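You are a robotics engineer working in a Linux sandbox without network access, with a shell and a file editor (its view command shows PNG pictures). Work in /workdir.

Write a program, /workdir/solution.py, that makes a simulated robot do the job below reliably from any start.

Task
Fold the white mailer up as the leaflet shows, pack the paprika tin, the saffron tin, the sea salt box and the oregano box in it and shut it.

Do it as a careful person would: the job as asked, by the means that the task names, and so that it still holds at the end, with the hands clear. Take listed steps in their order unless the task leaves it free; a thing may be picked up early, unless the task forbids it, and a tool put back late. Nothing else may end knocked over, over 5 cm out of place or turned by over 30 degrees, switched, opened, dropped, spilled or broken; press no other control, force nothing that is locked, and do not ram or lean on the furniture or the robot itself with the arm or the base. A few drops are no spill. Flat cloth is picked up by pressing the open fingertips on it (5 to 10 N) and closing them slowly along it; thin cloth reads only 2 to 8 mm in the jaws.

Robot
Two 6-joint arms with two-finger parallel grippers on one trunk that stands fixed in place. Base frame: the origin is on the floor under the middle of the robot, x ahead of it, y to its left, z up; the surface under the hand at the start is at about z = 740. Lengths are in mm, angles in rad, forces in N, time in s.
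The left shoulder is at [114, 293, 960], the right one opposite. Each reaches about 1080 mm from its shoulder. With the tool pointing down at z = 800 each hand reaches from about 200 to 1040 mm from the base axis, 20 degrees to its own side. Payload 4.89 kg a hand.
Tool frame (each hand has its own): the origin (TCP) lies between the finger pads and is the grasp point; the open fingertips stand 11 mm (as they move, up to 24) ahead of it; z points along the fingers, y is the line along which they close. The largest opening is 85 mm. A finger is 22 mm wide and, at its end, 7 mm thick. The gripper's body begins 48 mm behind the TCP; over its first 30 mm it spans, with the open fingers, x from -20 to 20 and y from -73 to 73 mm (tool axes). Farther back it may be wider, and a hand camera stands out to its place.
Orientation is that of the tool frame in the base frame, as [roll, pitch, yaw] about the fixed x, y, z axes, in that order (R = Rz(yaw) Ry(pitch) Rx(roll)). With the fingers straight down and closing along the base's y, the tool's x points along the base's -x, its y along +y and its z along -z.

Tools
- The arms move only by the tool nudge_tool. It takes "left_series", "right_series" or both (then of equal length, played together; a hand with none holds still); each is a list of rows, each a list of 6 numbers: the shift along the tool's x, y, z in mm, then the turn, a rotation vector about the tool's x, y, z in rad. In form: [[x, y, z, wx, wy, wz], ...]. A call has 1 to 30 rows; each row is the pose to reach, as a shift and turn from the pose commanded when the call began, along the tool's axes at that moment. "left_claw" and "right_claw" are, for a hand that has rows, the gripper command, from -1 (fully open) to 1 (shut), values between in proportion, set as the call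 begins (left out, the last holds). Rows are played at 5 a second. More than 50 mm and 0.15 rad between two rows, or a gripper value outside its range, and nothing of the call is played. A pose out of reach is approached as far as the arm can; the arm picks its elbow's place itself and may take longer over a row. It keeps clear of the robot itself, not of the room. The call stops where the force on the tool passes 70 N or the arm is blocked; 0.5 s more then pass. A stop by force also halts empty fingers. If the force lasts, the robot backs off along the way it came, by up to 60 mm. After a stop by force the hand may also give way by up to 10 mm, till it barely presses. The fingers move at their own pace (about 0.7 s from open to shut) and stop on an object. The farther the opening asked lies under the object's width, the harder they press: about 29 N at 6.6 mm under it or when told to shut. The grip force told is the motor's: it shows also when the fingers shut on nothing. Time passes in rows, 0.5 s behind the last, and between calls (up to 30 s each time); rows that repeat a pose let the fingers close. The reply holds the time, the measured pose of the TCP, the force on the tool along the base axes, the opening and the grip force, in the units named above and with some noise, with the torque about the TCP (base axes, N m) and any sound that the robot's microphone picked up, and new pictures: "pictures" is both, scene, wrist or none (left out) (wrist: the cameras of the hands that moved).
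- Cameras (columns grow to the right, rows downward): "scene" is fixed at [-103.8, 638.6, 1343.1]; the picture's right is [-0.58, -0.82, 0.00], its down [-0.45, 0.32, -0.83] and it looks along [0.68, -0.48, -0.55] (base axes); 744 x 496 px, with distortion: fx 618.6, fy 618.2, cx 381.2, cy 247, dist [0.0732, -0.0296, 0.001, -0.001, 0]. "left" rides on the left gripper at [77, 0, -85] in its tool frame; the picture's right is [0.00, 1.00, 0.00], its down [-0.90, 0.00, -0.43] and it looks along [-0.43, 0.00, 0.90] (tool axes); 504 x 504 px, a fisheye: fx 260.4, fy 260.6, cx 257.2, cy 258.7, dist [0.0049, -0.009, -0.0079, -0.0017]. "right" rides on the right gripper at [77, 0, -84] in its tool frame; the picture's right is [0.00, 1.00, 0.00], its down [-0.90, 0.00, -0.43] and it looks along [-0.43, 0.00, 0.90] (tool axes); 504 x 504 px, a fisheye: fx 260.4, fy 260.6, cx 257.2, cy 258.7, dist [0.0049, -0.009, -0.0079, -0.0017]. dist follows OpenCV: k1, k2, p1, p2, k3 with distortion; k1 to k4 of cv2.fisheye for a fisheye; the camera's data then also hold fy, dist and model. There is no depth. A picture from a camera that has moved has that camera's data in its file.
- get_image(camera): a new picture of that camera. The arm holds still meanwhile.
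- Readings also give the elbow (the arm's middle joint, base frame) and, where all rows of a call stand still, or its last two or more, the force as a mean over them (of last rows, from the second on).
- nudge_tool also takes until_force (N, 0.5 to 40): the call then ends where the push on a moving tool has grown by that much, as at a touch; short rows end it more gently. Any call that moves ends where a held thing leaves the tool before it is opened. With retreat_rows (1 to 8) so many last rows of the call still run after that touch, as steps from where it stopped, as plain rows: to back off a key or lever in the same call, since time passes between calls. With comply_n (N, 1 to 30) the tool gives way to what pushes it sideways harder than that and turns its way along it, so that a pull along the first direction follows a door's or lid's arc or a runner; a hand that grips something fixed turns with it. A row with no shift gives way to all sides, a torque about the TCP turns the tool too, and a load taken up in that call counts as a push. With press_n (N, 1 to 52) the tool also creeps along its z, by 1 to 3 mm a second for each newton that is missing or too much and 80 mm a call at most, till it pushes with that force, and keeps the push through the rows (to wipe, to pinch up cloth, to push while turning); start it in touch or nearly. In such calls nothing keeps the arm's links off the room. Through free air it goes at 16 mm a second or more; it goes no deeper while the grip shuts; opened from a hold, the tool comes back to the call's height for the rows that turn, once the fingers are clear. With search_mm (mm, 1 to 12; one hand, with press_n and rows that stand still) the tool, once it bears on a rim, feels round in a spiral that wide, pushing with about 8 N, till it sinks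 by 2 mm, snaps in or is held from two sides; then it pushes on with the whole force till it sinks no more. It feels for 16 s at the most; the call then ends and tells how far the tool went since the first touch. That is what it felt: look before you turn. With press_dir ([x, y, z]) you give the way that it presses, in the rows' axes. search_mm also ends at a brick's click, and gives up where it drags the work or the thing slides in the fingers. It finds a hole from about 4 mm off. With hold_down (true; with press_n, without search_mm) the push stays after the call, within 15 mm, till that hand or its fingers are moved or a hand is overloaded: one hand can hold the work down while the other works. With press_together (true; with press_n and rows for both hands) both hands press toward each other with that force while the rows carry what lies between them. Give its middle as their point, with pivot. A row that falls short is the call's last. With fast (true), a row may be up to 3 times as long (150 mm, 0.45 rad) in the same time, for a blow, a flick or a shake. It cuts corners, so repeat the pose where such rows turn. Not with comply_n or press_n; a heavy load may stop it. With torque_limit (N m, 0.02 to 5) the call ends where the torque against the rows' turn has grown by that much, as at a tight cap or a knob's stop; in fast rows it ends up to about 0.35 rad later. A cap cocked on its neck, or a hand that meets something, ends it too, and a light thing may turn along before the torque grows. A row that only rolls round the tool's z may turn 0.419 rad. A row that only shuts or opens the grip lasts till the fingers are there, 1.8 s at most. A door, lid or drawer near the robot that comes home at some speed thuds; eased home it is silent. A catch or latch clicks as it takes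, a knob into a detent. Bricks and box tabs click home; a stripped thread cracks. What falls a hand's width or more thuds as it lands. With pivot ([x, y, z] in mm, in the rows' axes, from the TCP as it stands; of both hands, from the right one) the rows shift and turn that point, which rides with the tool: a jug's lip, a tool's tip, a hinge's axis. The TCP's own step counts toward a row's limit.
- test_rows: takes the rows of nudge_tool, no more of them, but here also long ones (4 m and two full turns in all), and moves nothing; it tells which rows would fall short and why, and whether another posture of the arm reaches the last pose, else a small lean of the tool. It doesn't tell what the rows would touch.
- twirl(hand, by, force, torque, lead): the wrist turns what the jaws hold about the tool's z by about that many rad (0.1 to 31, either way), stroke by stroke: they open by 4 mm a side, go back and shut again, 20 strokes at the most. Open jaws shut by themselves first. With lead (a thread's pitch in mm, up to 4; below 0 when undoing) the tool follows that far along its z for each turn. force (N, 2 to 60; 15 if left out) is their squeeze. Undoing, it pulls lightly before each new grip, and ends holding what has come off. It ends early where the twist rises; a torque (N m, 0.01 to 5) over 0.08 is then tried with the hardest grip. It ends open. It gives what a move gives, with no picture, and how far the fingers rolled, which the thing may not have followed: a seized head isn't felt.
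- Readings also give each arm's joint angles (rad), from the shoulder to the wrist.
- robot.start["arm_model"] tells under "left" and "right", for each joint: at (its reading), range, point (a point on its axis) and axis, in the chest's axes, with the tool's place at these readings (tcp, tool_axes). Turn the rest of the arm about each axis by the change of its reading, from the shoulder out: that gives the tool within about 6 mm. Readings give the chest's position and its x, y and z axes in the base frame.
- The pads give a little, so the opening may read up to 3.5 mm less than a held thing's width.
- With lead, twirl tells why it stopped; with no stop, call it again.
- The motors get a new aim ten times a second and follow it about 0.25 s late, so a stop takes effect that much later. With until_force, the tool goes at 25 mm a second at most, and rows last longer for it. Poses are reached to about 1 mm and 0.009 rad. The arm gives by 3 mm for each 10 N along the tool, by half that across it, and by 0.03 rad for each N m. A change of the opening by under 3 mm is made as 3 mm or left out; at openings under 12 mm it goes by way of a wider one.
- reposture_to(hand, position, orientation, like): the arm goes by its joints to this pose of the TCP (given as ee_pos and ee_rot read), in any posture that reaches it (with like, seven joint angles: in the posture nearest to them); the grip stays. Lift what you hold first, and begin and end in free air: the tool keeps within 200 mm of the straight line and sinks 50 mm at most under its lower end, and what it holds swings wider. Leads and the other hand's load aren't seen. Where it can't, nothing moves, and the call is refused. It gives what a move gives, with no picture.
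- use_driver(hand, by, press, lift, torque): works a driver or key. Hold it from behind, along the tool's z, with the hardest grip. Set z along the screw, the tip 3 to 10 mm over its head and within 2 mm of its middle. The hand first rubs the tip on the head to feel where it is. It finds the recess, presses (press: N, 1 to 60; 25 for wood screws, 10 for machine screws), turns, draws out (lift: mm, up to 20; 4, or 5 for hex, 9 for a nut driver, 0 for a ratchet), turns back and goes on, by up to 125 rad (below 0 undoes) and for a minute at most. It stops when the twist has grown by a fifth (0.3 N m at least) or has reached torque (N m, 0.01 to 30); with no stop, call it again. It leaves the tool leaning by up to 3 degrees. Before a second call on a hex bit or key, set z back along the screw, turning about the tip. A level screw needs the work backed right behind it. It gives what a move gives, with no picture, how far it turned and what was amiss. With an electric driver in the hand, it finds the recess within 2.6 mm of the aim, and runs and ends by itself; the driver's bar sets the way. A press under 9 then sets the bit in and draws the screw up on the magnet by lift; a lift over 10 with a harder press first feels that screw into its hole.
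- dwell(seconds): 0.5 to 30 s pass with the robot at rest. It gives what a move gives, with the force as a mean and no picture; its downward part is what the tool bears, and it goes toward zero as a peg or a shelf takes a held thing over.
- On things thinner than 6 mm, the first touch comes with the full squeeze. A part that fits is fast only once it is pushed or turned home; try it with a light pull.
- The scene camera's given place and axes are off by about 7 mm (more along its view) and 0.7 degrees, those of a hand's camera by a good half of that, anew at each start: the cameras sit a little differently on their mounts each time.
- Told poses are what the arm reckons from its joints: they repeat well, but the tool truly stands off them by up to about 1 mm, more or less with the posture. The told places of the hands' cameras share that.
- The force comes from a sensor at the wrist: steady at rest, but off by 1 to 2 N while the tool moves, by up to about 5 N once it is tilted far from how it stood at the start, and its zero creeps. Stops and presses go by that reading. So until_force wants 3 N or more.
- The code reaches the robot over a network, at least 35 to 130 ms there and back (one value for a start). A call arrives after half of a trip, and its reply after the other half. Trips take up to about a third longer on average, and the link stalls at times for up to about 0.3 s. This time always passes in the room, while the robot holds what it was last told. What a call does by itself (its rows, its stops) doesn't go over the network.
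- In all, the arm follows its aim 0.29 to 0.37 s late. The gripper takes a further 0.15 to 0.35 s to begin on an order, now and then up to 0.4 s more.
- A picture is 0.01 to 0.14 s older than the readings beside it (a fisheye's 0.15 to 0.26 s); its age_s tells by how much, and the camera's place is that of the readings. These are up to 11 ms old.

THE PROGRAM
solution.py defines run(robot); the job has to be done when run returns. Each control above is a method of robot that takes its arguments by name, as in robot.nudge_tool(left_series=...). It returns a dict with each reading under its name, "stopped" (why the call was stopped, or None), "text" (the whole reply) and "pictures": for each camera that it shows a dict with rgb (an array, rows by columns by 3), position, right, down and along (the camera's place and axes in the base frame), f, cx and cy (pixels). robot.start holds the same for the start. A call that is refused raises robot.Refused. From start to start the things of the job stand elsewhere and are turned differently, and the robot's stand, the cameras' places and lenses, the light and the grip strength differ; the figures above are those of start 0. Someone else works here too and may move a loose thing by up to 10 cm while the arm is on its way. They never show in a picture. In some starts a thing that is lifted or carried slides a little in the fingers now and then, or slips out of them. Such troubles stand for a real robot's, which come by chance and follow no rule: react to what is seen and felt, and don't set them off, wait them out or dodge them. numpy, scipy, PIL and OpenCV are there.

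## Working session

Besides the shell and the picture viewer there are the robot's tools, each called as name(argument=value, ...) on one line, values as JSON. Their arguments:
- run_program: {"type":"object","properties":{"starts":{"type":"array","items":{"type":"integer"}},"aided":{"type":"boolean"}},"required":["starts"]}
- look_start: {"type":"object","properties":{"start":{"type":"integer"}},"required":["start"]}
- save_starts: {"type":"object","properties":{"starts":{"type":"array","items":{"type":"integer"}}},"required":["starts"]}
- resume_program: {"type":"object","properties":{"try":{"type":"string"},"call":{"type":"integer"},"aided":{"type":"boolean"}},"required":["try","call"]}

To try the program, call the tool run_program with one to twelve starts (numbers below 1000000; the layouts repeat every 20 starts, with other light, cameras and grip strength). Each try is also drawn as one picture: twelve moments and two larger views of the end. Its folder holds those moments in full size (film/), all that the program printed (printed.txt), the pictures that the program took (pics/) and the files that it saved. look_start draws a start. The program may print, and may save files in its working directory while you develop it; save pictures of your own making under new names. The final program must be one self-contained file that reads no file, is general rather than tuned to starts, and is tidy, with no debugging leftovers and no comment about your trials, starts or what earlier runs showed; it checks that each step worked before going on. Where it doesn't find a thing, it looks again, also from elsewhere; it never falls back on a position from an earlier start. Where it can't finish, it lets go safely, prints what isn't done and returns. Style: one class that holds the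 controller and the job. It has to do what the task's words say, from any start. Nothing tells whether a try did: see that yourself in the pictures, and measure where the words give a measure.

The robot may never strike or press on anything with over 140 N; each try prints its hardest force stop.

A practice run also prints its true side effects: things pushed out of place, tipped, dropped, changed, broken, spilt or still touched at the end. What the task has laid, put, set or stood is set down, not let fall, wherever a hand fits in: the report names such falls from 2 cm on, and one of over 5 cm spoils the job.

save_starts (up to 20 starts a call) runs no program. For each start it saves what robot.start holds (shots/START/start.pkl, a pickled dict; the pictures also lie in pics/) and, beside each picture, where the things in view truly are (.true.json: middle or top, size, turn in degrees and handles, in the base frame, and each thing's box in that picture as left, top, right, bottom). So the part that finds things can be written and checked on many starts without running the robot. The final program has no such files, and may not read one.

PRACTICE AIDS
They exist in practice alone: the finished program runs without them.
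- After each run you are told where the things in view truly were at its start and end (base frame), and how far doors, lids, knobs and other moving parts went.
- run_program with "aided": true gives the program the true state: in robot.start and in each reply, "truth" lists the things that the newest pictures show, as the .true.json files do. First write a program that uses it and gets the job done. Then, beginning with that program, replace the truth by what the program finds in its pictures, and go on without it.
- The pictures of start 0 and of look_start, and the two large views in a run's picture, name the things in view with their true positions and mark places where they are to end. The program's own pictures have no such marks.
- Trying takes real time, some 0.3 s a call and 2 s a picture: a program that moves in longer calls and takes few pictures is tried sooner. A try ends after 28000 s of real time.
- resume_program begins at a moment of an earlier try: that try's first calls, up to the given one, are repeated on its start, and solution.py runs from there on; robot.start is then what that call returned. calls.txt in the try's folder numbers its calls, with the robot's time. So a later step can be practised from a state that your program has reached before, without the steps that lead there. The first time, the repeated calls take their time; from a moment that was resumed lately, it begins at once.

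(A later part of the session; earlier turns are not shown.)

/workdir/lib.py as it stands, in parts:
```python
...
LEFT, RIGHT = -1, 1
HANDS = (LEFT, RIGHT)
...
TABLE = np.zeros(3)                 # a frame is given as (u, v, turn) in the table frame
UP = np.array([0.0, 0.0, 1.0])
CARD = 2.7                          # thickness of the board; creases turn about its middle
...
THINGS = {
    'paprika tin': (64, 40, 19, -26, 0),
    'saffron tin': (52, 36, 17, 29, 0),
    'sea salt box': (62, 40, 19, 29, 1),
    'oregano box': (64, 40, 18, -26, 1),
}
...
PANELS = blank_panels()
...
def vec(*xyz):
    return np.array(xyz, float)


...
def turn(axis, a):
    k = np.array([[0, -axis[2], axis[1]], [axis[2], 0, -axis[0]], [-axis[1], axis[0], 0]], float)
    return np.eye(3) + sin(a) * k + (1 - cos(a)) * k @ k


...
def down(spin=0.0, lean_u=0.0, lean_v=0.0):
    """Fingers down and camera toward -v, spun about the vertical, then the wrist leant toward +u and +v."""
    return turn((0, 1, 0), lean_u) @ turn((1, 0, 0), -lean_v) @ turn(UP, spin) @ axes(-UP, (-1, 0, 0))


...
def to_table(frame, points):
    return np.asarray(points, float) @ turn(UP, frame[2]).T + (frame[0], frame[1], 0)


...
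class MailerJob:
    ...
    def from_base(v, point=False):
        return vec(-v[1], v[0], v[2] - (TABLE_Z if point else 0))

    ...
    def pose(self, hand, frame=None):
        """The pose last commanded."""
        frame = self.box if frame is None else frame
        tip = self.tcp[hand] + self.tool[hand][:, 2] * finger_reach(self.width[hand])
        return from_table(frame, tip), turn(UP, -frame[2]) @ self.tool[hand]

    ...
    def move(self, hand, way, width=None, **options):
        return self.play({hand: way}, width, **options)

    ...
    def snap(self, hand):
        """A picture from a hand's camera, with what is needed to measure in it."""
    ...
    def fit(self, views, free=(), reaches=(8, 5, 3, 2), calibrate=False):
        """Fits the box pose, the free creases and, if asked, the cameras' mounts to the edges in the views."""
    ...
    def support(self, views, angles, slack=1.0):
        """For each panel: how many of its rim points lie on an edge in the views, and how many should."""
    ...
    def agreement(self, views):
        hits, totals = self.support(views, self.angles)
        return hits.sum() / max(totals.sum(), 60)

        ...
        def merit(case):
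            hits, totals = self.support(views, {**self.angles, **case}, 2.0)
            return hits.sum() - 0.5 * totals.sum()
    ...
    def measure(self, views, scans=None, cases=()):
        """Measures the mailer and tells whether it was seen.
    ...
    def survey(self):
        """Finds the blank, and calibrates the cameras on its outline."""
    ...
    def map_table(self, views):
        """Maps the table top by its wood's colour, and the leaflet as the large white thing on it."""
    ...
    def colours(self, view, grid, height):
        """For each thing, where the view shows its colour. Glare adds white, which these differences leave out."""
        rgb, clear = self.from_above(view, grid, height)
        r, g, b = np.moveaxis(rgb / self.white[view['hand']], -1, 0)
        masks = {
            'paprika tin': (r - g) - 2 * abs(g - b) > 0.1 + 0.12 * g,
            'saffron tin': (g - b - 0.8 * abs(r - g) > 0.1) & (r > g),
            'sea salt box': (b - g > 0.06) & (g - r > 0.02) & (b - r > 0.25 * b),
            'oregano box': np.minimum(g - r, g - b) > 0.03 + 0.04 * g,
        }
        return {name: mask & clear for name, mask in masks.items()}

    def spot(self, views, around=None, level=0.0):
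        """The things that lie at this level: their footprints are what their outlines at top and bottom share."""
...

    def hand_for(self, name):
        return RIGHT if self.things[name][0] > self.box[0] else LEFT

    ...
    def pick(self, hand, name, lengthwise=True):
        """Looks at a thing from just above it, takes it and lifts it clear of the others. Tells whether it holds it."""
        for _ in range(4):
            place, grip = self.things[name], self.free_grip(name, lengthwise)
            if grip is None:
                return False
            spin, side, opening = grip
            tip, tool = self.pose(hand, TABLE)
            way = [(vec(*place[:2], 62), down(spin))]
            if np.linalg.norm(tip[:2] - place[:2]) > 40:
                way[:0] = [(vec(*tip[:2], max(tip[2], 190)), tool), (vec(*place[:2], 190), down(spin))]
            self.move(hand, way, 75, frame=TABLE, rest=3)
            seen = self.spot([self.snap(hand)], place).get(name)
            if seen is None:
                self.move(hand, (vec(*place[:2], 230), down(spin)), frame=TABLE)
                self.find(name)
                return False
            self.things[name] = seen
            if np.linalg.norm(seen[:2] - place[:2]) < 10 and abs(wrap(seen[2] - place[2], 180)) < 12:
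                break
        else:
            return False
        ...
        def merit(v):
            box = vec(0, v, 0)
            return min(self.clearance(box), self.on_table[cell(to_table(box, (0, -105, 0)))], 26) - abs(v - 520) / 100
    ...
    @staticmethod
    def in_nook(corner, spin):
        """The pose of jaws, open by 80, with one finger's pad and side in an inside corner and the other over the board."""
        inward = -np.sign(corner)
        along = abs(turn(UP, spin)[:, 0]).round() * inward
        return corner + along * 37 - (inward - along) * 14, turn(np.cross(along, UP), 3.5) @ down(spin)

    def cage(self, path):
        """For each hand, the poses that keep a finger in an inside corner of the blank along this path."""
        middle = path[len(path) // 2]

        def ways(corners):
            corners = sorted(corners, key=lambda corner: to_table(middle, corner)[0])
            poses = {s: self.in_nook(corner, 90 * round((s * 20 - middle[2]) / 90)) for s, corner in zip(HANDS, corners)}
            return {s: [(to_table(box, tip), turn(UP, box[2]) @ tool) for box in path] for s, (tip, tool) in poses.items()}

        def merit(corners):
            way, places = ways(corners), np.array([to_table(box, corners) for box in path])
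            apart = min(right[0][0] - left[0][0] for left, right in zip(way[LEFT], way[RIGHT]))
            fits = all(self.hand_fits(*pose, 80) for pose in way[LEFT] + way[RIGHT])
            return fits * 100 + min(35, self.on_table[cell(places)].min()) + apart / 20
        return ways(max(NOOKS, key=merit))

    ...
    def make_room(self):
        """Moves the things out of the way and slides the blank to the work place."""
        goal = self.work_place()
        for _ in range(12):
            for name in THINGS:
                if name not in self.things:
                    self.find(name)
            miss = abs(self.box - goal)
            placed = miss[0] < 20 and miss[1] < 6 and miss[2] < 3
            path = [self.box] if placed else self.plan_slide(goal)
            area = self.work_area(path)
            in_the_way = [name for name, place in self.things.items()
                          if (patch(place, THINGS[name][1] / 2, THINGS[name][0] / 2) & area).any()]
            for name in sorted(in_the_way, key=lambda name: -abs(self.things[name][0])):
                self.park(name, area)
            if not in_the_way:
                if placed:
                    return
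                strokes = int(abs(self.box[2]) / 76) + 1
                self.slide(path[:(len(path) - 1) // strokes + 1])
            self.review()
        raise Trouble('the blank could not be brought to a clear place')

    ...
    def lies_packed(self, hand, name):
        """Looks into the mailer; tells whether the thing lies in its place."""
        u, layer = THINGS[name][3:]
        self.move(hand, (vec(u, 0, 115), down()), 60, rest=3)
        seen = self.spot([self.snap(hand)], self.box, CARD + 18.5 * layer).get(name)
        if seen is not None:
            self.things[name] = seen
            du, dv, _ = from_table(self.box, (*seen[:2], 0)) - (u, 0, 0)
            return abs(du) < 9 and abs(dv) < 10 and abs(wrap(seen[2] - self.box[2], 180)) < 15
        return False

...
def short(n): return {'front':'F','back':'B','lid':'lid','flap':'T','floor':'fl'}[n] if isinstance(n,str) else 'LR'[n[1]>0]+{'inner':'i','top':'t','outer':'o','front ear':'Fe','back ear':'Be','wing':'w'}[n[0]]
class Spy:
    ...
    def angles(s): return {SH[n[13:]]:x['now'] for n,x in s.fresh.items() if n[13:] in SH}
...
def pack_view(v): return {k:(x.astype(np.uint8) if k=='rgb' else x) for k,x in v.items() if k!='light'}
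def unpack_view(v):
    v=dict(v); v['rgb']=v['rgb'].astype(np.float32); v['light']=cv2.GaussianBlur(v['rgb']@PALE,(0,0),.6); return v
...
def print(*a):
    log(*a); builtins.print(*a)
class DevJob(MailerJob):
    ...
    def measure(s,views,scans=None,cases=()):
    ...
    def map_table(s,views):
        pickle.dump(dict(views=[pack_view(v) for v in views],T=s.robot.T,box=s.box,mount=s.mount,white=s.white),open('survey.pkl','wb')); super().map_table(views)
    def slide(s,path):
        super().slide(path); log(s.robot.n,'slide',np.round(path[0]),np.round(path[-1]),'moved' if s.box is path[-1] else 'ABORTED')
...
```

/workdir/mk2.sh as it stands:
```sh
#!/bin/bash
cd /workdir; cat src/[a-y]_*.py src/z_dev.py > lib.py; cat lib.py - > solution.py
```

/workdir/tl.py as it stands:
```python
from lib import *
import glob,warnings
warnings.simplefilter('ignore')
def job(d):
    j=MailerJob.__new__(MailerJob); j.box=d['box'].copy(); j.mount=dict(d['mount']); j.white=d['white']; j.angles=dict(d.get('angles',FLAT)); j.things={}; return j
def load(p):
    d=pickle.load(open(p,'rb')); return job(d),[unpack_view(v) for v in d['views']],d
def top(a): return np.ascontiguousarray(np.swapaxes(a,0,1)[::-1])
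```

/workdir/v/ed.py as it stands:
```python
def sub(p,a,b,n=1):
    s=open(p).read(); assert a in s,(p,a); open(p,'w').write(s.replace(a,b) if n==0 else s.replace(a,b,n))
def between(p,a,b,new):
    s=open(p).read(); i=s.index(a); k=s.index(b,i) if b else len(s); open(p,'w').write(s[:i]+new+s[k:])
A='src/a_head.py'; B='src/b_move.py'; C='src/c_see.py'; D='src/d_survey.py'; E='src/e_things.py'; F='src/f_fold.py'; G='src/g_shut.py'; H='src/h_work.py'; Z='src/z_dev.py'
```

run_program(starts=[3,19], aided=true)

```text
start 3: the program ran to its end; ended at 775 s after 346 calls; force stops 0; side effects: none; picture: runs/061_start3/film.png
truly, at the start (base frame, mm): white mailer middle [526.0, -101.0, 741.0], turned 52.0 degrees; paprika tin middle [316.0, 283.0, 749.0], turned 40.0 degrees; white mailer inside top [522.0, -98.0, 743.0], turned 52.0 degrees; saffron tin middle [347.0, -370.0, 748.0], turned -82.0 degrees; sea salt box middle [472.0, -383.0, 749.0], turned 75.0 degrees; oregano box middle [538.0, 238.0, 749.0], turned -67.0 degrees; white mailer left front ear middle [521.0, -233.0, 741.0], turned to -0.0 degrees (shut 90.0, open 0.0); white mailer left wall top middle [437.0, -216.0, 741.0], turned to -0.0 degrees (shut 90.0, open 0.0); white mailer left inner wall middle [419.0, -239.0, 741.0], turned to -0.0 degrees (shut 90.0, open 0.0); white mailer left outer wall middle [455.0, -192.0, 741.0], turned to -0.0 degrees (shut 90.0, open 0.0); white mailer front wall middle [587.0, -148.0, 741.0], turned to 0.0 degrees (shut 90.0, open 0.0); white mailer right inner wall middle [632.0, 37.0, 741.0], turned to -0.0 degrees (shut 90.0, open 0.0); white mailer right wall top middle [614.0, 14.0, 741.0], turned to -0.0 degrees (shut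 90.0, open 0.0); white mailer right back ear middle [530.0, 31.0, 741.0], turned to 0.0 degrees (shut 90.0, open 0.0); white mailer left back ear middle [399.0, -139.0, 741.0], turned to 0.0 degrees (shut 90.0, open 0.0); white mailer right lid wing middle [461.0, 70.0, 741.0], turned to 0.0 degrees (shut 90.0, open 0.0)
truly, at the end (base frame, mm): white mailer middle [464.0, -1.0, 741.0], turned -87.0 degrees; paprika tin middle [462.0, 25.0, 752.0], turned 3.0 degrees; white mailer inside top [468.0, 0.0, 743.0], turned -87.0 degrees; saffron tin middle [468.0, -30.0, 751.0], turned 3.0 degrees; sea salt box middle [466.0, -29.0, 769.0], turned 3.0 degrees; oregano box middle [567.0, 264.0, 749.0], turned 0.0 degrees; white mailer tuck flap middle [579.0, 6.0, 900.0], turned to 0.0 degrees (shut 90.0, open 0.0); white mailer lid middle [542.0, 4.0, 838.0], turned to -29.8 degrees (shut 90.0, open 0.0); white mailer right lid wing middle [547.0, -92.0, 838.0], turned to 0.0 degrees (shut 90.0, open 0.0); white mailer left lid wing middle [536.0, 100.0, 838.0], turned to 0.0 degrees (shut 90.0, open 0.0); white mailer right wall top middle [469.0, -86.0, 794.0], turned to 94.6 degrees (shut 90.0, open 0.0); white mailer left wall top middle [459.0, 84.0, 794.0], turned to 94.8 degrees (shut 90.0, open 0.0); white mailer back wall middle [516.0, 2.0, 768.0], turned to 89.3 degrees (shut 90.0, open 0.0); white mailer front wall middle [412.0, -4.0, 768.0], turned to 89.4 degrees (shut 90.0, open 0.0); white mailer right inner wall middle [469.0, -82.0, 768.0], turned to 84.6 degrees (shut 90.0, open 0.0); white mailer right outer wall middle [469.0, -89.0, 768.0], turned to 89.5 degrees (shut 90.0, open 0.0)
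truly, parts that move: white mailer left front ear turns from 90 (shut) to 0 (open) degrees: -0 at the start, -0 to 146.9 on the way, 89.4 at the end; white mailer left wall top turns from 90 (shut) to 0 (open) degrees: -0 at the start, -0 to 99.6 on the way, 94.8 at the end; white mailer left inner wall turns from 90 (shut) to 0 (open) degrees: -0 at the start, -0 to 108.2 on the way, 84.4 at the end; white mailer left outer wall turns from 90 (shut) to 0 (open) degrees: -0 at the start, -0.1 to 90.5 on the way, 89.5 at the end; white mailer front wall turns from 90 (shut) to 0 (open) degrees: 0 at the start, 0 to 129.3 on the way, 89.4 at the end; white mailer right inner wall turns from 90 (shut) to 0 (open) degrees: -0 at the start, -0 to 109.2 on the way, 84.6 at the end; white mailer right wall top turns from 90 (shut) to 0 (open) degrees: -0 at the start, -0 to 98.8 on the way, 94.6 at the end; white mailer right back ear turns from 90 (shut) to 0 (open) degrees: 0 at the start, -11.9 to 143.9 on the way, 89.4 at the end
=survey:18 =room:58 =front:81 =back:112 129 fold_sides/fold_ears q=0.82 box=2,461,3 B=68 RBe=78 RFe=63(79)
139 fold_sides/lift_side q=0.81 box=2,461,3 Ri=12 RFe=62(79)
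146 fold_sides/lift_side q=0.79 box=2,462,3 Ro=44 Ri=16 RFe=64(79)
155 fold_sides/hold_floor/hold q=0.76 box=1,463,2 RFe=64(79)
=sides:182 =lock:256 264 pack_all/pack/put_in/carry STOP stopped in row 5 (left hand): the held thing left the tool; the commanded pose is now the measured o
269 packed paprika tin False [-294. -132.] 37 (array([-281., -120.,    9.]), 35)
321 packed sea salt box False [381. -14.] 72 (array([28.,  0., 29.]), 3)
327 pack_all/pack pick sea salt box False [ 32. 483.   3.] 74.8
329 pack_all/pack/park pick sea salt box False [ 32. 483.   3.] 74.8
331 pack_all/pack/park pick sea salt box False [ 32. 483.   3.] 74.8
333 pack_all/pack/park pick sea salt box False [ 32. 483.   3.] 74.8
335 pack_all/pack/park pick sea salt box False [ 32. 483.   3.] 74.8
337 pack_all/pack/park pick sea salt box False [ 32. 483.   3.] 74.8
339 pack_all/pack/park pick sea salt box False [ 32. 483.   3.] 74.8
FAILED 339 the sea salt box could not be packed
{'B': 89, 'F': 89, 'Rt': 95, 'lid': -30, 'Ri': 85, 'Ro': 90, 'RBe': 89, 'RFe': 89, 'Lt': 95, 'Li': 84, 'Rw': 0, 'Lo': 90}

start 19: the program ran to its end; ended at 366 s after 185 calls; force stops 0; side effects: none; picture: runs/061_start19/film.png
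truly, at the start (base frame, mm): white mailer middle [527.0, -2.0, 741.0], turned -29.0 degrees; paprika tin middle [578.0, 342.0, 749.0], turned -75.0 degrees; white mailer inside top [529.0, 2.0, 743.0], turned -29.0 degrees; saffron tin middle [398.0, -227.0, 748.0], turned -153.0 degrees; sea salt box middle [523.0, -185.0, 749.0], turned 130.0 degrees; oregano box middle [477.0, 386.0, 749.0], turned -31.0 degrees; white mailer tuck flap middle [637.0, 197.0, 741.0], turned to -0.0 degrees (shut 90.0, open 0.0); white mailer right front ear middle [583.0, -121.0, 741.0], turned to -0.0 degrees (shut 90.0, open 0.0); white mailer right inner wall middle [678.0, -86.0, 741.0], turned to -0.0 degrees (shut 90.0, open 0.0); white mailer right wall top middle [653.0, -72.0, 741.0], turned to -0.0 degrees (shut 90.0, open 0.0); white mailer right outer wall middle [627.0, -58.0, 741.0], turned to -0.0 degrees (shut 90.0, open 0.0); white mailer left lid wing middle [518.0, 181.0, 741.0], turned to 0.0 degrees (shut 90.0, open 0.0); white mailer front wall middle [489.0, -69.0, 741.0], turned to 0.0 degrees (shut 90.0, open 0.0); white mailer lid middle [602.0, 133.0, 741.0], turned to -0.0 degrees (shut 90.0, open 0.0); white mailer right back ear middle [658.0, 13.0, 741.0], turned to 0.0 degrees (shut 90.0, open 0.0); white mailer right lid wing middle [686.0, 87.0, 741.0], turned to 0.0 degrees (shut 90.0, open 0.0)
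truly, at the end (base frame, mm): white mailer middle [505.0, 0.0, 742.0], turned -87.0 degrees; paprika tin middle [578.0, 342.0, 749.0], turned -75.0 degrees; white mailer inside top [509.0, 0.0, 743.0], turned -87.0 degrees; saffron tin middle [397.0, -269.0, 748.0], turned -180.0 degrees; sea salt box middle [606.0, -263.0, 749.0], turned -180.0 degrees; oregano box middle [477.0, 386.0, 749.0], turned -31.0 degrees; white mailer right inner wall middle [512.0, -174.0, 742.0], turned to -0.0 degrees (shut 90.0, open 0.0); white mailer left inner wall middle [497.0, 174.0, 742.0], turned to 0.0 degrees (shut 90.0, open 0.0); white mailer right wall top middle [511.0, -145.0, 742.0], turned to -0.0 degrees (shut 90.0, open 0.0); white mailer left wall top middle [498.0, 145.0, 742.0], turned to 0.0 degrees (shut 90.0, open 0.0); white mailer left back ear middle [576.0, 110.0, 742.0], turned to 0.8 degrees (shut 90.0, open 0.0); white mailer right outer wall middle [510.0, -115.0, 742.0], turned to 0.0 degrees (shut 90.0, open 0.0); white mailer right back ear middle [586.0, -104.0, 742.0], turned to 0.0 degrees (shut 90.0, open 0.0); white mailer left outer wall middle [500.0, 115.0, 742.0], turned to -0.0 degrees (shut 90.0, open 0.0); white mailer left lid wing middle [655.0, 103.0, 742.0], turned to 0.0 degrees (shut 90.0, open 0.0); white mailer right lid wing middle [664.0, -89.0, 742.0], turned to 0.0 degrees (shut 90.0, open 0.0)
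truly, parts that move: white mailer tuck flap turns from 90 (shut) to 0 (open) degrees: -0 at the start, -0 to -0 on the way, -0 at the end; white mailer right front ear turns from 90 (shut) to 0 (open) degrees: -0 at the start, -0 to 0.3 on the way, 0.3 at the end; white mailer right inner wall turns from 90 (shut) to 0 (open) degrees: -0 at the start, -0 to -0 on the way, -0 at the end; white mailer right wall top turns from 90 (shut) to 0 (open) degrees: -0 at the start, -0 to -0 on the way, -0 at the end; white mailer right outer wall turns from 90 (shut) to 0 (open) degrees: -0 at the start, -0 to -0 on the way, 0 at the end; white mailer left lid wing turns from 90 (shut) to 0 (open) degrees: 0 at the start, 0 to 0 on the way, 0 at the end; white mailer front wall turns from 90 (shut) to 0 (open) degrees: 0 at the start, 0 to 0 on the way, -0 at the end; white mailer lid turns from 90 (shut) to 0 (open) degrees: -0 at the start, -0 to -0 on the way, -0 at the end
=survey:18 FAILED 178 the blank could not be brought to a clear place
{'Ri': 0, 'Li': 0, 'Rt': 0, 'Lt': 0, 'LBe': 1, 'Ro': 0, 'RBe': 0, 'Lo': 0, 'Lw': 0, 'Rw': 0}
```

```bash
cd /workdir; cut -c1-130 runs/061_start19/log.txt | head -24; head -12 runs/061_start3/log.txt | cut -c1-130; grep -n "pack" runs/061_start3/log.txt | cut -c1-150 | head -20; ls runs/061_start3/pics | tail -22 | grep png
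```

```text
== survey call 18 t=18 real=44
27 make_room/park pick saffron tin True [241. 473.  32.] 36.1
38 make_room/park pick sea salt box True [182. 523. -50.] 40.0
45 make_room/review q=1.00 box=1,526,61
55 slide [  1. 526.  61.] [  0. 496.   0.] moved
58 make_room/review q=1.00 box=-1,506,3
67 slide [ -1. 506.   3.] [  0. 496.   0.] moved
70 make_room/review q=1.00 box=-1,506,3
79 slide [ -1. 506.   3.] [  0. 496.   0.] moved
82 make_room/review q=1.00 box=-0,505,2
91 slide [ -0. 505.   2.] [  0. 496.   0.] moved
94 make_room/review q=1.00 box=-0,505,3
103 slide [ -0. 505.   3.] [  0. 496.   0.] moved
106 make_room/review q=1.00 box=-0,505,3
115 slide [ -0. 505.   3.] [  0. 496.   0.] moved
118 make_room/review q=1.00 box=-1,505,3
127 slide [ -1. 505.   3.] [  0. 496.   0.] moved
130 make_room/review q=1.00 box=-1,504,3
139 slide [ -1. 504.   3.] [  0. 496.   0.] moved
142 make_room/review q=1.00 box=-1,504,3
151 slide [ -1. 504.   3.] [  0. 496.   0.] moved
154 make_room/review q=1.00 box=-1,504,3
163 slide [ -1. 504.   3.] [  0. 496.   0.] moved
166 make_room/review q=1.00 box=-0,504,3
== survey call 18 t=17 real=45
25 make_room/park pick oregano box True [-237.  538.  -67.] 39.2
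32 make_room/review q=1.00 box=101,525,142
42 slide [101. 525. 142.] [ 81. 482.  71.] moved
45 make_room/review q=1.00 box=74,477,75
55 slide [ 74. 477.  75.] [  0. 460.   0.] moved
58 make_room/review q=0.99 box=1,458,2
== room call 58 t=119 real=212
66 fold_front/hold q=0.99 box=1,458,2
81 fold_front/stand_up q=0.96 box=1,465,2 F=76
== front call 81 t=183 real=359
91 fold_back/stand_up q=0.97 box=1,465,2 RBe=71(67)
33:263 pack_all/pack pick paprika tin True [-285.  316.   40.] 40.0
34:264 pack_all/pack/put_in/carry STOP stopped in row 5 (left hand): the held thing left the tool; the commanded pose is now the measured o
35:269 packed paprika tin False [-294. -132.] 37 (array([-281., -120.,    9.]), 35)
36:279 pack_all/pack pick paprika tin True [-274.  329.   36.] 40.0
37:281 pack_all/pack/put_in/glance q=0.57 box=1,464,3
38:288 packed paprika tin True [-26.   1.] 0 (array([-26.,  -1.,  12.]), 3)
39:296 pack_all/pack pick saffron tin True [369. 348. -82.] 36.0
40:298 pack_all/pack/put_in/glance q=0.79 box=-0,462,3 ERR[-1.  -1.9 -0.3]
41:305 packed saffron tin True [29.  1.] -3 (array([29.,  2., 11.]), 3)
42:312 pack_all/pack pick sea salt box True [383. 472.  75.] 40.0
43:314 pack_all/pack/put_in/glance q=0.80 box=-0,462,3 ERR[-0.8 -1.9 -0.4]
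44:321 packed sea salt box False [381. -14.] 72 (array([28.,  0., 29.]), 3)
45:327 pack_all/pack pick sea salt box False [ 32. 483.   3.] 74.8
46:329 pack_all/pack/park pick sea salt box False [ 32. 483.   3.] 74.8
47:331 pack_all/pack/park pick sea salt box False [ 32. 483.   3.] 74.8
48:333 pack_all/pack/park pick sea salt box False [ 32. 483.   3.] 74.8
49:335 pack_all/pack/park pick sea salt box False [ 32. 483.   3.] 74.8
50:337 pack_all/pack/park pick sea salt box False [ 32. 483.   3.] 74.8
51:339 pack_all/pack/park pick sea salt box False [ 32. 483.   3.] 74.8
52:FAILED 339 the sea salt box could not be packed
347_left.png
354_right.png
357_right.png
364_left.png
371_right.png
373_left.png
374_right.png
377_right.png
391_scene.png
392_left.png
393_right.png
```

```bash
cd /workdir && cat mont.py; ls runs/061_start3/pics/*.png | wc -l; sed -n 318,328p runs/061_start3/calls.txt; python3 - <<'EOF'
import cv2,numpy as np
im=[cv2.imread(f'runs/061_start3/pics/{n}.png') for n in ('354_right','357_right','371_right')]
cv2.imwrite('v/a.png',np.hstack(im))
EOF
```

```text
import sys,cv2,numpy as np,glob,os
# usage: mont.py out cols scale files...
out,cols,sc=sys.argv[1],int(sys.argv[2]),float(sys.argv[3]); fs=sys.argv[4:]
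ims=[]
for f in fs:
    im=cv2.imread(f); im=cv2.resize(im,None,fx=sc,fy=sc,interpolation=cv2.INTER_CUBIC if sc>1 else cv2.INTER_AREA)
    cv2.putText(im,os.path.basename(f),(3,14),0,0.45,(0,255,255),1); ims.append(im)
H=max(i.shape[0] for i in ims);W=max(i.shape[1] for i in ims)
rows=(len(ims)+cols-1)//cols
M=np.zeros((rows*H,cols*W,3),np.uint8)
for k,i in enumerate(ims): M[k//cols*H:k//cols*H+i.shape[0],k%cols*W:k%cols*W+i.shape[1]]=i
cv2.imwrite(out,M)
77
318 731.8 s nudge_tool
319 733.6 s nudge_tool
320 735.4 s nudge_tool
321 735.5 s get_image
322 739.5 s nudge_tool
323 739.6 s get_image
324 739.8 s get_image
325 743.7 s nudge_tool
326 748.2 s nudge_tool
327 748.4 s get_image
328 749.8 s nudge_tool
```

View /workdir/v/a.png

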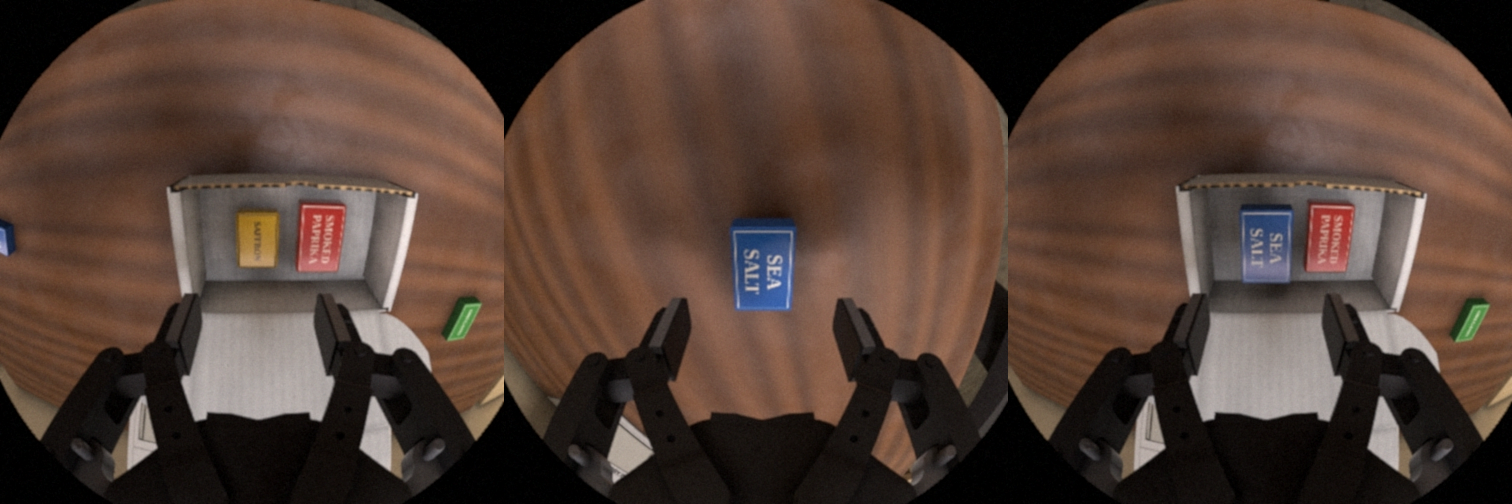

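```bash
cd /workdir && python3 - <<'EOF'
from tl import *
d=pickle.load(open('runs/061_start3/state_lock.pkl','rb')); W=d['white'][RIGHT]; print(W)
im=cv2.imread('runs/061_start3/pics/371_right.png')[...,::-1].astype(float)/W
for y in range(206,290,8): print(y,[tuple(np.round(im[y-1:y+2,x-1:x+2].mean((0,1)),2).tolist()) for x in (228,240,277)])
print('white', np.round(im[340:400,220:300].mean((0,1)),2), np.round(im[285:305,220:300].mean((0,1)),2), 'table glare',np.round(im[125:140,280:300].mean((0,1)),2))
EOF
cat t7.py | head -40; ls runs/*/survey.pkl
```

```text
[239.51758 228.84082 224.875  ]
206 [(0.3, 0.29, 0.28), (0.09, 0.12, 0.17), (0.1, 0.13, 0.18)]
214 [(0.31, 0.29, 0.29), (0.4, 0.44, 0.54), (0.43, 0.49, 0.61)]
222 [(0.3, 0.3, 0.29), (0.18, 0.28, 0.46), (0.2, 0.31, 0.52)]
230 [(0.3, 0.29, 0.27), (0.23, 0.31, 0.47), (0.23, 0.32, 0.51)]
238 [(0.31, 0.29, 0.28), (0.25, 0.32, 0.47), (0.25, 0.32, 0.49)]
246 [(0.35, 0.34, 0.34), (0.29, 0.35, 0.5), (0.28, 0.34, 0.51)]
254 [(0.39, 0.37, 0.38), (0.37, 0.4, 0.55), (0.35, 0.39, 0.53)]
262 [(0.39, 0.39, 0.4), (0.47, 0.48, 0.61), (0.46, 0.48, 0.6)]
270 [(0.41, 0.41, 0.42), (0.5, 0.51, 0.65), (0.53, 0.54, 0.66)]
278 [(0.37, 0.37, 0.38), (0.41, 0.45, 0.6), (0.45, 0.48, 0.59)]
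286 [(0.25, 0.24, 0.23), (0.23, 0.23, 0.22), (0.16, 0.15, 0.14)]
white [0.69 0.69 0.68] [0.26 0.24 0.23] table glare [0.47 0.39 0.37]
import sys
from tl import *
run=glob.glob('runs/047*')[0]
ms=sorted(glob.glob(run+'/m*.pkl')); T=dict(FLAT); D=[]
for m in ms:
    j,V,d=load(m); n=int(m[-7:-4])
    if n>=195: T.update({'front':89.4,'back':89.3})
    for s,k in ((1,218),(-1,252)):
        if n>=k: T.update({('outer',s):89.5,('top',s):94.5,('inner',s):84.6,('front ear',s):89.4,('back ear',s):89.4})
    if n==177: T.update({('outer',-1):45,('inner',-1):17})
    if n==195: T.update({('outer',-1):14})
    T.update(d['A']); D.append((n,j,V,d,dict(T)))
def feat(name,rgb,w):
    r,g,b=np.moveaxis(cv2.GaussianBlur(rgb/w.astype(np.float32),(0,0),.6),-1,0)
    if name=='b': return b
    if name=='b-.4r': return (b-.4*r)/.6
    if name=='b-.6r': return (b-.6*r)/.4*.8
    if name=='g-.6r': return (g+b)/2/.4-.6*r/.4
    if name=='ratio': return 1.6*b/(r+.25)
    if name=='ratio2': return 1.9*(b+g)/2/(r+.35)
for name in ('b','b-.4r','b-.6r','g-.6r','ratio','ratio2'):
    o=name+': '; E=[]
    for n,j,V,d,T in D:
        for v in V: v['light']=feat(name,v['rgb'],j.white[v['hand']])*j.white[v['hand']][2]
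        j.angles=dict(T); j.box=d['tb'].copy(); j.fit(V,['lid'],reaches=(3,2)); e=j.box-d['tb']; E.append(e)
        o+=f' {j.agreement(V):.2f}'
    E=np.array(E); print(o,' mean',E.mean(0).round(2),'sd',E.std(0).round(2))
runs/040_start1/survey.pkl
runs/040_start18/survey.pkl
runs/040_start3/survey.pkl
runs/041_start0/survey.pkl
runs/056_start1/survey.pkl
runs/056_start3/survey.pkl
runs/059_start1/survey.pkl
runs/059_start3/survey.pkl
runs/060_start3/survey.pkl
runs/061_start19/survey.pkl
runs/061_start3/survey.pkl
```

```bash
cd /workdir && python3 - <<'EOF'
exec(open('v/ed.py').read())
sub(D,"'sea salt box': (b - g > 0.06) & (g - r > 0.02) & (b - r > 0.25 * b),","'sea salt box': b - np.maximum(r, g) > 0.04 + 0.06 * b,")
sub(E,'''    def in_nook(corner, spin):''','''    def in_nook(corner, spin, gap):''')
sub(E,"corner + along * 37 - (inward - along) * 14,","corner + along * (40 - gap) - (inward - along) * (11 + gap),")
between(E,"    def cage(self, path):","        def merit(corners):",'''    def cage(self, path):
        """For each hand, the poses that close a finger in on an inside corner of the blank and keep it there along this path."""
        middle, stages = path[len(path) // 2], [(path[0], 3.0)] + [(box, 0.8) for box in path]

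        def ways(corners):
            poses = {}
            for s, corner in zip(HANDS, sorted(corners, key=lambda corner: to_table(middle, corner)[0])):
                poses[s] = []
                for box, gap in stages:
                    tip, tool = self.in_nook(corner, 90 * round((s * 20 - middle[2]) / 90), gap)
                    poses[s].append((to_table(box, tip), turn(UP, box[2]) @ tool))
            return poses

''')
sub(E,"""        for _ in range(12):
            for name in THINGS:""","""        for attempt in range(12):
            for name in THINGS:""")
sub(E,"""            miss = abs(self.box - goal)
            placed = miss[0] < 20 and miss[1] < 6 and miss[2] < 3
""","""            placed = (abs(self.box - goal) < vec(20, 6, 3) * (1 if attempt < 6 else 2)).all()
""")
sub(E,"""            self.move(hand, way, 75, frame=TABLE, rest=3)
            seen = self.spot([self.snap(hand)], place).get(name)
""","""            self.move(hand, way[:-1] or self.pose(hand, TABLE), 75, frame=TABLE, rest=0)
            seen = self.inspect(hand, name, *way[-1])
""")
sub(E,"""    def hand_for(self, name):""",'''    def inspect(self, hand, name, tip, tool, level=0.0):
        """Where a thing lies below this pose in the table frame, or None. Further views get round glare."""
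        for offset in ((0, 0, 0), (30, 25, -50), (30, -25, -50)):
            self.move(hand, (tip + tool @ offset, tool), 75, frame=TABLE, rest=3)
            seen = self.spot([self.snap(hand)], tip, level).get(name)
            if seen is not None:
                return seen
        return None

    def hand_for(self, name):''')
sub(E,"""            way = [(vec(*place[:2], 62), down(spin))]
            if np.linalg.norm(tip[:2] - place[:2]) > 40:
                way[:0] = [(vec(*tip[:2], max(tip[2], 190)), tool), (vec(*place[:2], 190), down(spin))]
            self.move(hand, way[:-1] or self.pose(hand, TABLE), 75, frame=TABLE, rest=0)
            seen = self.inspect(hand, name, *way[-1])
""","""            if np.linalg.norm(tip[:2] - place[:2]) > 40:
                self.move(hand, [(vec(*tip[:2], max(tip[2], 190)), tool), (vec(*place[:2], 190), down(spin))], frame=TABLE, rest=0)
            seen = self.inspect(hand, name, vec(*place[:2], 62), down(spin))
""")
sub(G,"""        self.move(hand, (vec(u, 0, 115), down()), 60, rest=3)
        seen = self.spot([self.snap(hand)], self.box, CARD + 18.5 * layer).get(name)
""","""        seen = self.inspect(hand, name, to_table(self.box, (u, 0, 115)), down(self.box[2]), CARD + 18.5 * layer)
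""")
sub(Z,"""    def slide(s,path):""","""    def spot(s,views,around=None,level=0.0):
        r=super().spot(views,around,level)
        pickle.dump(dict(views=[pack_view(v) for v in views],around=around,level=level,T=s.robot.fresh,box=s.box,mount=s.mount,white=s.white,angles=s.angles),open(f's{s.robot.n:03d}.pkl','wb')); return r
    def slide(s,path):""")
EOF
./mk2.sh <<'EOF'
def run(robot):
    DevJob(robot).stages()
EOF
python3 - <<'EOF'
from tl import *
for p in sorted(glob.glob('runs/*/survey.pkl')):
    try:
        j,V,d=load(p); j.map_table(V); r=j.spot(V); o=p[5:-11]
        for n in THINGS:
            t=d['T'][n]; c=j.from_base(t['centre'],True); o+=f' {n[:4]} '+(str(np.round(r[n][:2]-c[:2])) if n in r else 'MISSING')
        print(o)
    except Exception as e: print(p,repr(e)[:80])
EOF
cat t6.py; python3 t6.py v/a.png 061_start3 m129
```

```text
040_start1 papr [0. 0.] saff [-0. -0.] sea  [1. 2.] oreg [-1.  1.]
040_start18 papr [-0. -0.] saff [-1. -1.] sea  [0. 0.] oreg [-2.  2.]
040_start3 papr [-0. -0.] saff [ 1. -0.] sea  [2. 2.] oreg [-0.  0.]
041_start0 papr [-2.  1.] saff [-0.  1.] sea  [-1.  2.] oreg [-1.  1.]
056_start1 papr [1. 0.] saff [-0. -0.] sea  [1. 2.] oreg [-0.  1.]
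056_start3 papr [-0. -0.] saff [ 1. -0.] sea  [1. 1.] oreg [-0.  0.]
059_start1 papr [1. 1.] saff [-1.  0.] sea  [1. 1.] oreg [-1.  1.]
059_start3 papr [-0. -0.] saff [ 0. -0.] sea  [1. 1.] oreg [-0.  0.]
060_start3 papr [-0. -0.] saff [ 0. -0.] sea  [2. 2.] oreg [-0.  0.]
061_start19 papr [ 0. -0.] saff [ 0. -1.] sea  [-1.  0.] oreg [-1. -1.]
061_start3 papr [-0. -0.] saff [ 0. -0.] sea  [2. 2.] oreg [-0.  0.]
"""t6.py out run m... : overlays at the true angles"""
import sys
from tl import *
def overlay(j,v,sc=3,half=105):
    n,flat,px,nor=j.rims(v,j.box,j.angles); off,found=j.find_edges(v,px,nor,2)
    c=j.project(v,to_table(j.box,vec(0,20,45))); x0,y0=np.clip((c-half).astype(int),0,504-2*half)
    im=np.clip(v['rgb'][y0:y0+2*half,x0:x0+2*half,::-1]*1.15,0,255).astype(np.uint8); im=cv2.resize(im,None,fx=sc,fy=sc,interpolation=cv2.INTER_CUBIC)
    for p,o,f in zip(px,off,found):
        q=((p-(x0,y0)+.5)*sc).astype(int); cv2.circle(im,tuple(map(int,q)),1,(0,200,0) if f and abs(o)<=1 else (0,0,255),-1)
    return im
if __name__=='__main__':
    out,run=sys.argv[1:3]; run=glob.glob(f'runs/{run}*')[0]; rows=[]
    for m in sys.argv[3:]:
        j,V,d=load(f'{run}/m{m}.pkl'); j.angles.update(d['A']); j.box=d['tb']
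        print(m,round(j.agreement(V),2),[round(j.agreement([v]),2) for v in V]); rows.append(np.hstack([overlay(j,v) for v in V]))
    cv2.imwrite(out,np.vstack(rows))Traceback (most recent call last):
  File "/workdir/t6.py", line 14, in <module>
    j,V,d=load(f'{run}/m{m}.pkl'); j.angles.update(d['A']); j.box=d['tb']
          ~~~~^^^^^^^^^^^^^^^^^^^
  File "/workdir/tl.py", line 7, in load
    d=pickle.load(open(p,'rb')); return job(d),[unpack_view(v) for v in d['views']],d
                  ~~~~^^^^^^^^
FileNotFoundError: [Errno 2] No such file or directory: 'runs/061_start3/mm129.pkl'
```

View /workdir/v/a.png

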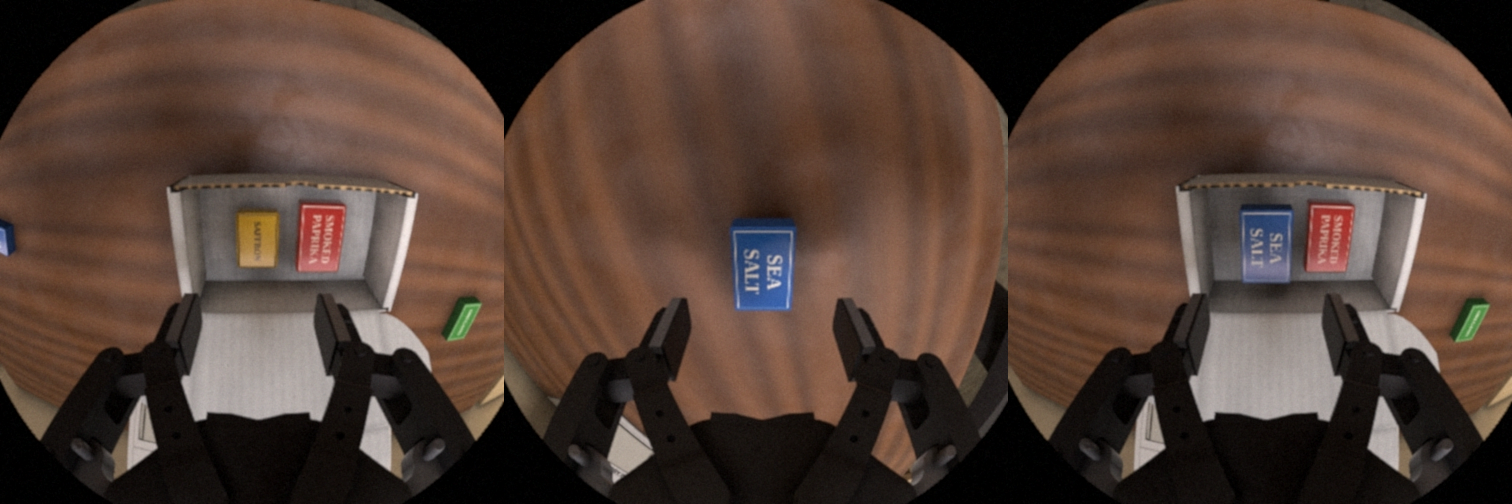

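```bash
cd /workdir && python3 t6.py v/b.png 061_start3 129 && python3 - <<'EOF'
from tl import *
j,V,d=load('runs/061_start3/m129.pkl'); j.angles.update(d['A']); j.box=d['tb']; k=list(PANELS).index(('front ear',1))
for a in range(52,100,3):
    h,t=j.support(V,{**j.angles,('front ear',1):a},2.0); h1,_=j.support(V,{**j.angles,('front ear',1):a},1.0); print(a,h[k],h1[k],t[k],h.sum()-.5*t.sum(),end=' | ')
EOF
```

```text
129 0.79 [np.float64(0.0), np.float64(0.83)]Traceback (most recent call last):
  File "<stdin>", line 4, in <module>
TypeError: print() got an unexpected keyword argument 'end'
```

View /workdir/v/b.png

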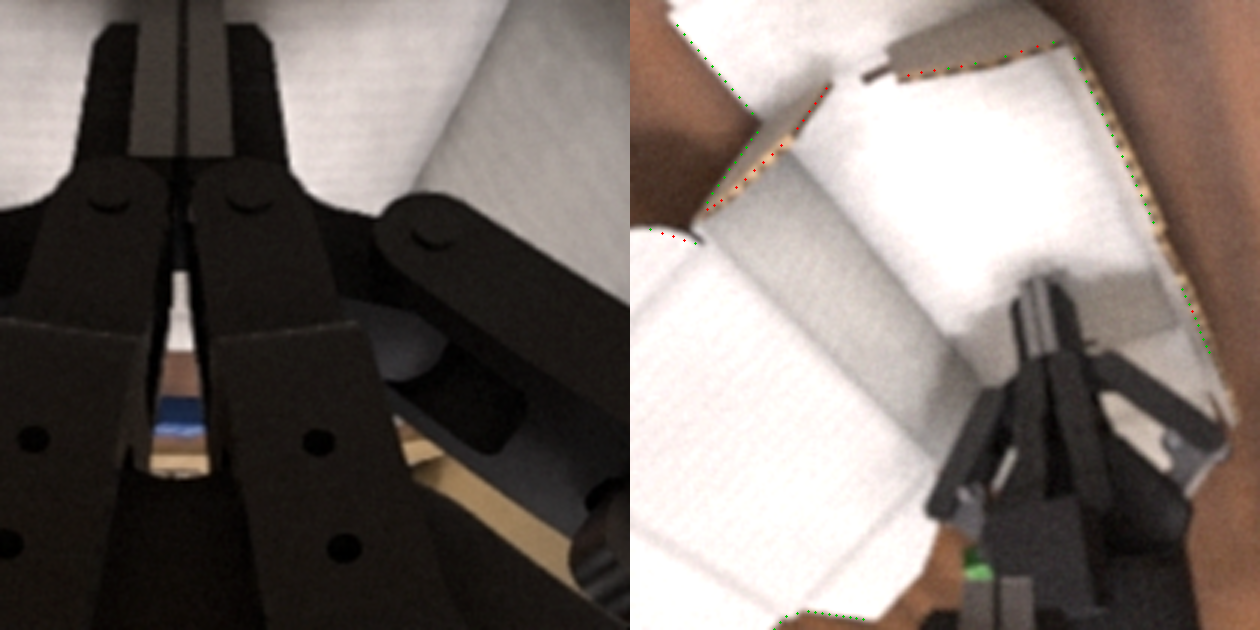

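```bash
cd /workdir && python3 - <<'EOF'
from tl import *
j,V,d=load('runs/061_start3/m129.pkl'); print({short(k):round(v) for k,v in j.angles.items() if v}, {short(k):round(v) for k,v in d['A'].items() if v})
j.loose=d['loose']; k=list(PANELS).index(('front ear',1))
j.fit(V,reaches=(6,3)); print(j.box-d['tb'])
o=''
for a in range(52,100,3):
    h,t=j.support(V,{**j.angles,('front ear',1):a},2.0); h1,_=j.support(V,{**j.angles,('front ear',1):a},1.0); o+=f'{a}:{h[k]:.0f},{h1[k]:.0f}/{t[k]:.0f} {h.sum()-.5*t.sum():.1f} | '
print(o)
EOF
```

```text
{'F': 77, 'B': 71, 'lid': -28, 'RBe': 79, 'RFe': 79} {'F': 74, 'B': 69, 'Lo': 0, 'LFe': 0, 'LBe': 0, 'lid': -30, 'RFe': 79}
[ 2.13878648 -1.96899726  0.89166808]
52:11,11/21 41.5 | 55:11,11/21 41.0 | 58:12,12/21 42.0 | 61:12,11/20 42.5 | 64:4,3/12 39.0 | 67:2,1/10 38.0 | 70:0,0/10 36.0 | 73:0,0/10 36.0 | 76:0,0/10 36.0 | 79:1,0/10 37.0 | 82:2,1/10 38.0 | 85:2,1/10 38.0 | 88:1,1/10 37.0 | 91:1,0/10 37.0 | 94:0,0/10 36.0 | 97:0,0/10 36.0 | 
```

```bash
cd /workdir && for r in runs/0[4-6]*; do n=$(ls $r/m*.pkl 2>/dev/null | wc -l); [ $n -gt 0 ] && echo -n "$(basename $r):$n "; done; cat > bench.py <<'EOF'
"""bench.py run-globs : re-measures all dumps and lists the errors"""
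import sys,builtins
from tl import *
from multiprocessing import Pool
def one(p):
    d=pickle.load(open(p,'rb'))
    if d['tb'] is None or 'review' in d['who'] or d['who'].endswith('make_room'): return None
    j=MailerJob.__new__(MailerJob); j.__dict__.update({k:d[k] for k in ('mount','white','box','angles','loose')}); V=[unpack_view(v) for v in d['views']]
    t=time.process_time(); ok=j.measure(V,d['scans'],d.get('cases',())); t=time.process_time()-t
    e=j.box-d['tb']; ang={short(n):(j.angles[n],d['A'][n],n in (d['scans'] or {})) for n in d['A'] if n in j.loose or d.get('cases')}
    return p[5:-4],d['who'],ok,j.agreement(V),e,ang,t
if __name__=='__main__':
    P=[p for g in sys.argv[1:] for p in sorted(glob.glob(f'runs/{g}*/m*.pkl'))]
    R=[r for r in Pool(2).map(one,P) if r]
    for p,who,ok,q,e,ang,t in R:
        bad={n:f'{a:.0f}({b:.0f})' for n,(a,b,sc) in ang.items() if abs(a-b)>(5 if sc or n in('lid','F','B') else 12)}
        if not ok or q<.55 or max(abs(e)*[1,1,2])>2.6 or bad: builtins.print(p,who[-18:],f'q={q:.2f}',np.round(e,1),bad)
    E=np.array([r[4] for r in R]); S=np.array([a-b for r in R for a,b,sc in r[5].values() if sc]); Q=np.array([r[3] for r in R])
    builtins.print(len(R),'pose med',np.median(abs(E),0).round(2),'p90',np.percentile(abs(E),90,0).round(2),'scan err med/p90',np.median(abs(S)).round(2),np.percentile(abs(S),90).round(2),'q med/min',np.median(Q).round(2),Q.min().round(2),'t',np.mean([r[6] for r in R]).round(1))
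EOF
echo; export OMP_NUM_THREADS=1; time python3 bench.py 047 048 049 05 061_start3
```

```text
041_start0:8 047_start0:16 048_start0:5 049_start0:11 050_start0:2 051_start0:7 052_start0:2 053_start0:2 054_start0:2 055_start0:10 056_start1:5 056_start3:1 059_start1:3 059_start3:10 060_start3:4 061_start19:12 061_start3:24 
047_start0/m127 ld_sides/fold_ears q=0.85 [-0.1  1.2  0. ] {'RFe': '63(79)'}
047_start0/m218 ck_sides/seat_side q=0.75 [-0.7  1.2  0.1] {'Lt': '-17(1)', 'Li': '33(14)'}
048_start0/m287 pack q=0.02 [125.1 155.   25.1] {}
048_start0/m290 pack q=0.02 [125.  155.   25.1] {}
048_start0/m293 pack q=0.01 [125.  155.   25.1] {}
049_start0/m330 pack/put_in q=0.65 [-2.1  2.9 -0.2] {}
049_start0/m390 shut/tuck q=0.48 [-0.8 -0.3 -0. ] {'T': '83(46)'}
050_start0/m385 tuck q=0.04 [35.3 20.8 -3.2] {'Rw': '88(46)', 'lid': '31(-30)'}
050_start0/m403 tuck q=0.65 [0.3 1.4 0.1] {'T': '89(-0)', 'Rw': '88(46)', 'lid': '92(-24)', 'Lw': '94(0)'}
051_start0/m288 shut/fold_flap q=0.53 [-0.2  1.4 -0.2] {'T': '50(55)'}
051_start0/m318 shut/tuck q=0.43 [-1.  -0.7 -0. ] {'T': '95(45)'}
051_start0/m322 shut/tuck q=0.81 [0.1 0.6 0.1] {'T': '78(45)'}
052_start0/m326  q=0.48 [-0.9 -0.3 -0. ] {'T': '89(45)'}
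053_start0/m326  q=0.62 [-0.6  1.3  0.2] {'lid': '103(92)'}
054_start0/m325  q=0.63 [-0.9  1.4  0.2] {'lid': '103(92)'}
055_start0/m219 ck_sides/lock_side q=0.47 [-0.7 -1.9 -1.2] {'Ro': '75(50)', 'F': '89(79)'}
055_start0/m222 ck_sides/lock_side q=0.71 [-0.9  0.6 -0.5] {'Ro': '77(50)'}
055_start0/m288 ck_sides/lock_side q=0.53 [-0.3  2.  -0.1] {'Lo': '44(50)'}
061_start3/m129 ld_sides/fold_ears q=0.82 [ 0.6 -0.7  0.4] {'RFe': '63(79)'}
061_start3/m139 ld_sides/lift_side q=0.81 [ 0.7 -1.   0.5] {'RFe': '62(79)'}
061_start3/m146 ld_sides/lift_side q=0.79 [ 0.7 -0.6  0.1] {'RFe': '64(79)'}
061_start3/m155 es/hold_floor/hold q=0.76 [ 0.1  0.2 -0.2] {'RFe': '64(79)'}
061_start3/m164 ld_sides/fold_ears q=0.77 [ 0.  -0.2 -0.1] {'RFe': '65(78)'}
061_start3/m173 ld_sides/lift_side q=0.76 [-0.  -0.1 -0.1] {'RFe': '65(78)'}
061_start3/m180 ld_sides/lift_side q=0.76 [ 0.1 -0.2 -0.1] {'RFe': '65(78)'}
78 pose med [0.55 0.99 0.14] p90 [1.33 1.91 0.42] scan err med/p90 0.95 12.33 q med/min 0.72 0.01 t 0.9
real	0m37.648s
user	1m10.871s
sys	0m0.614s
```

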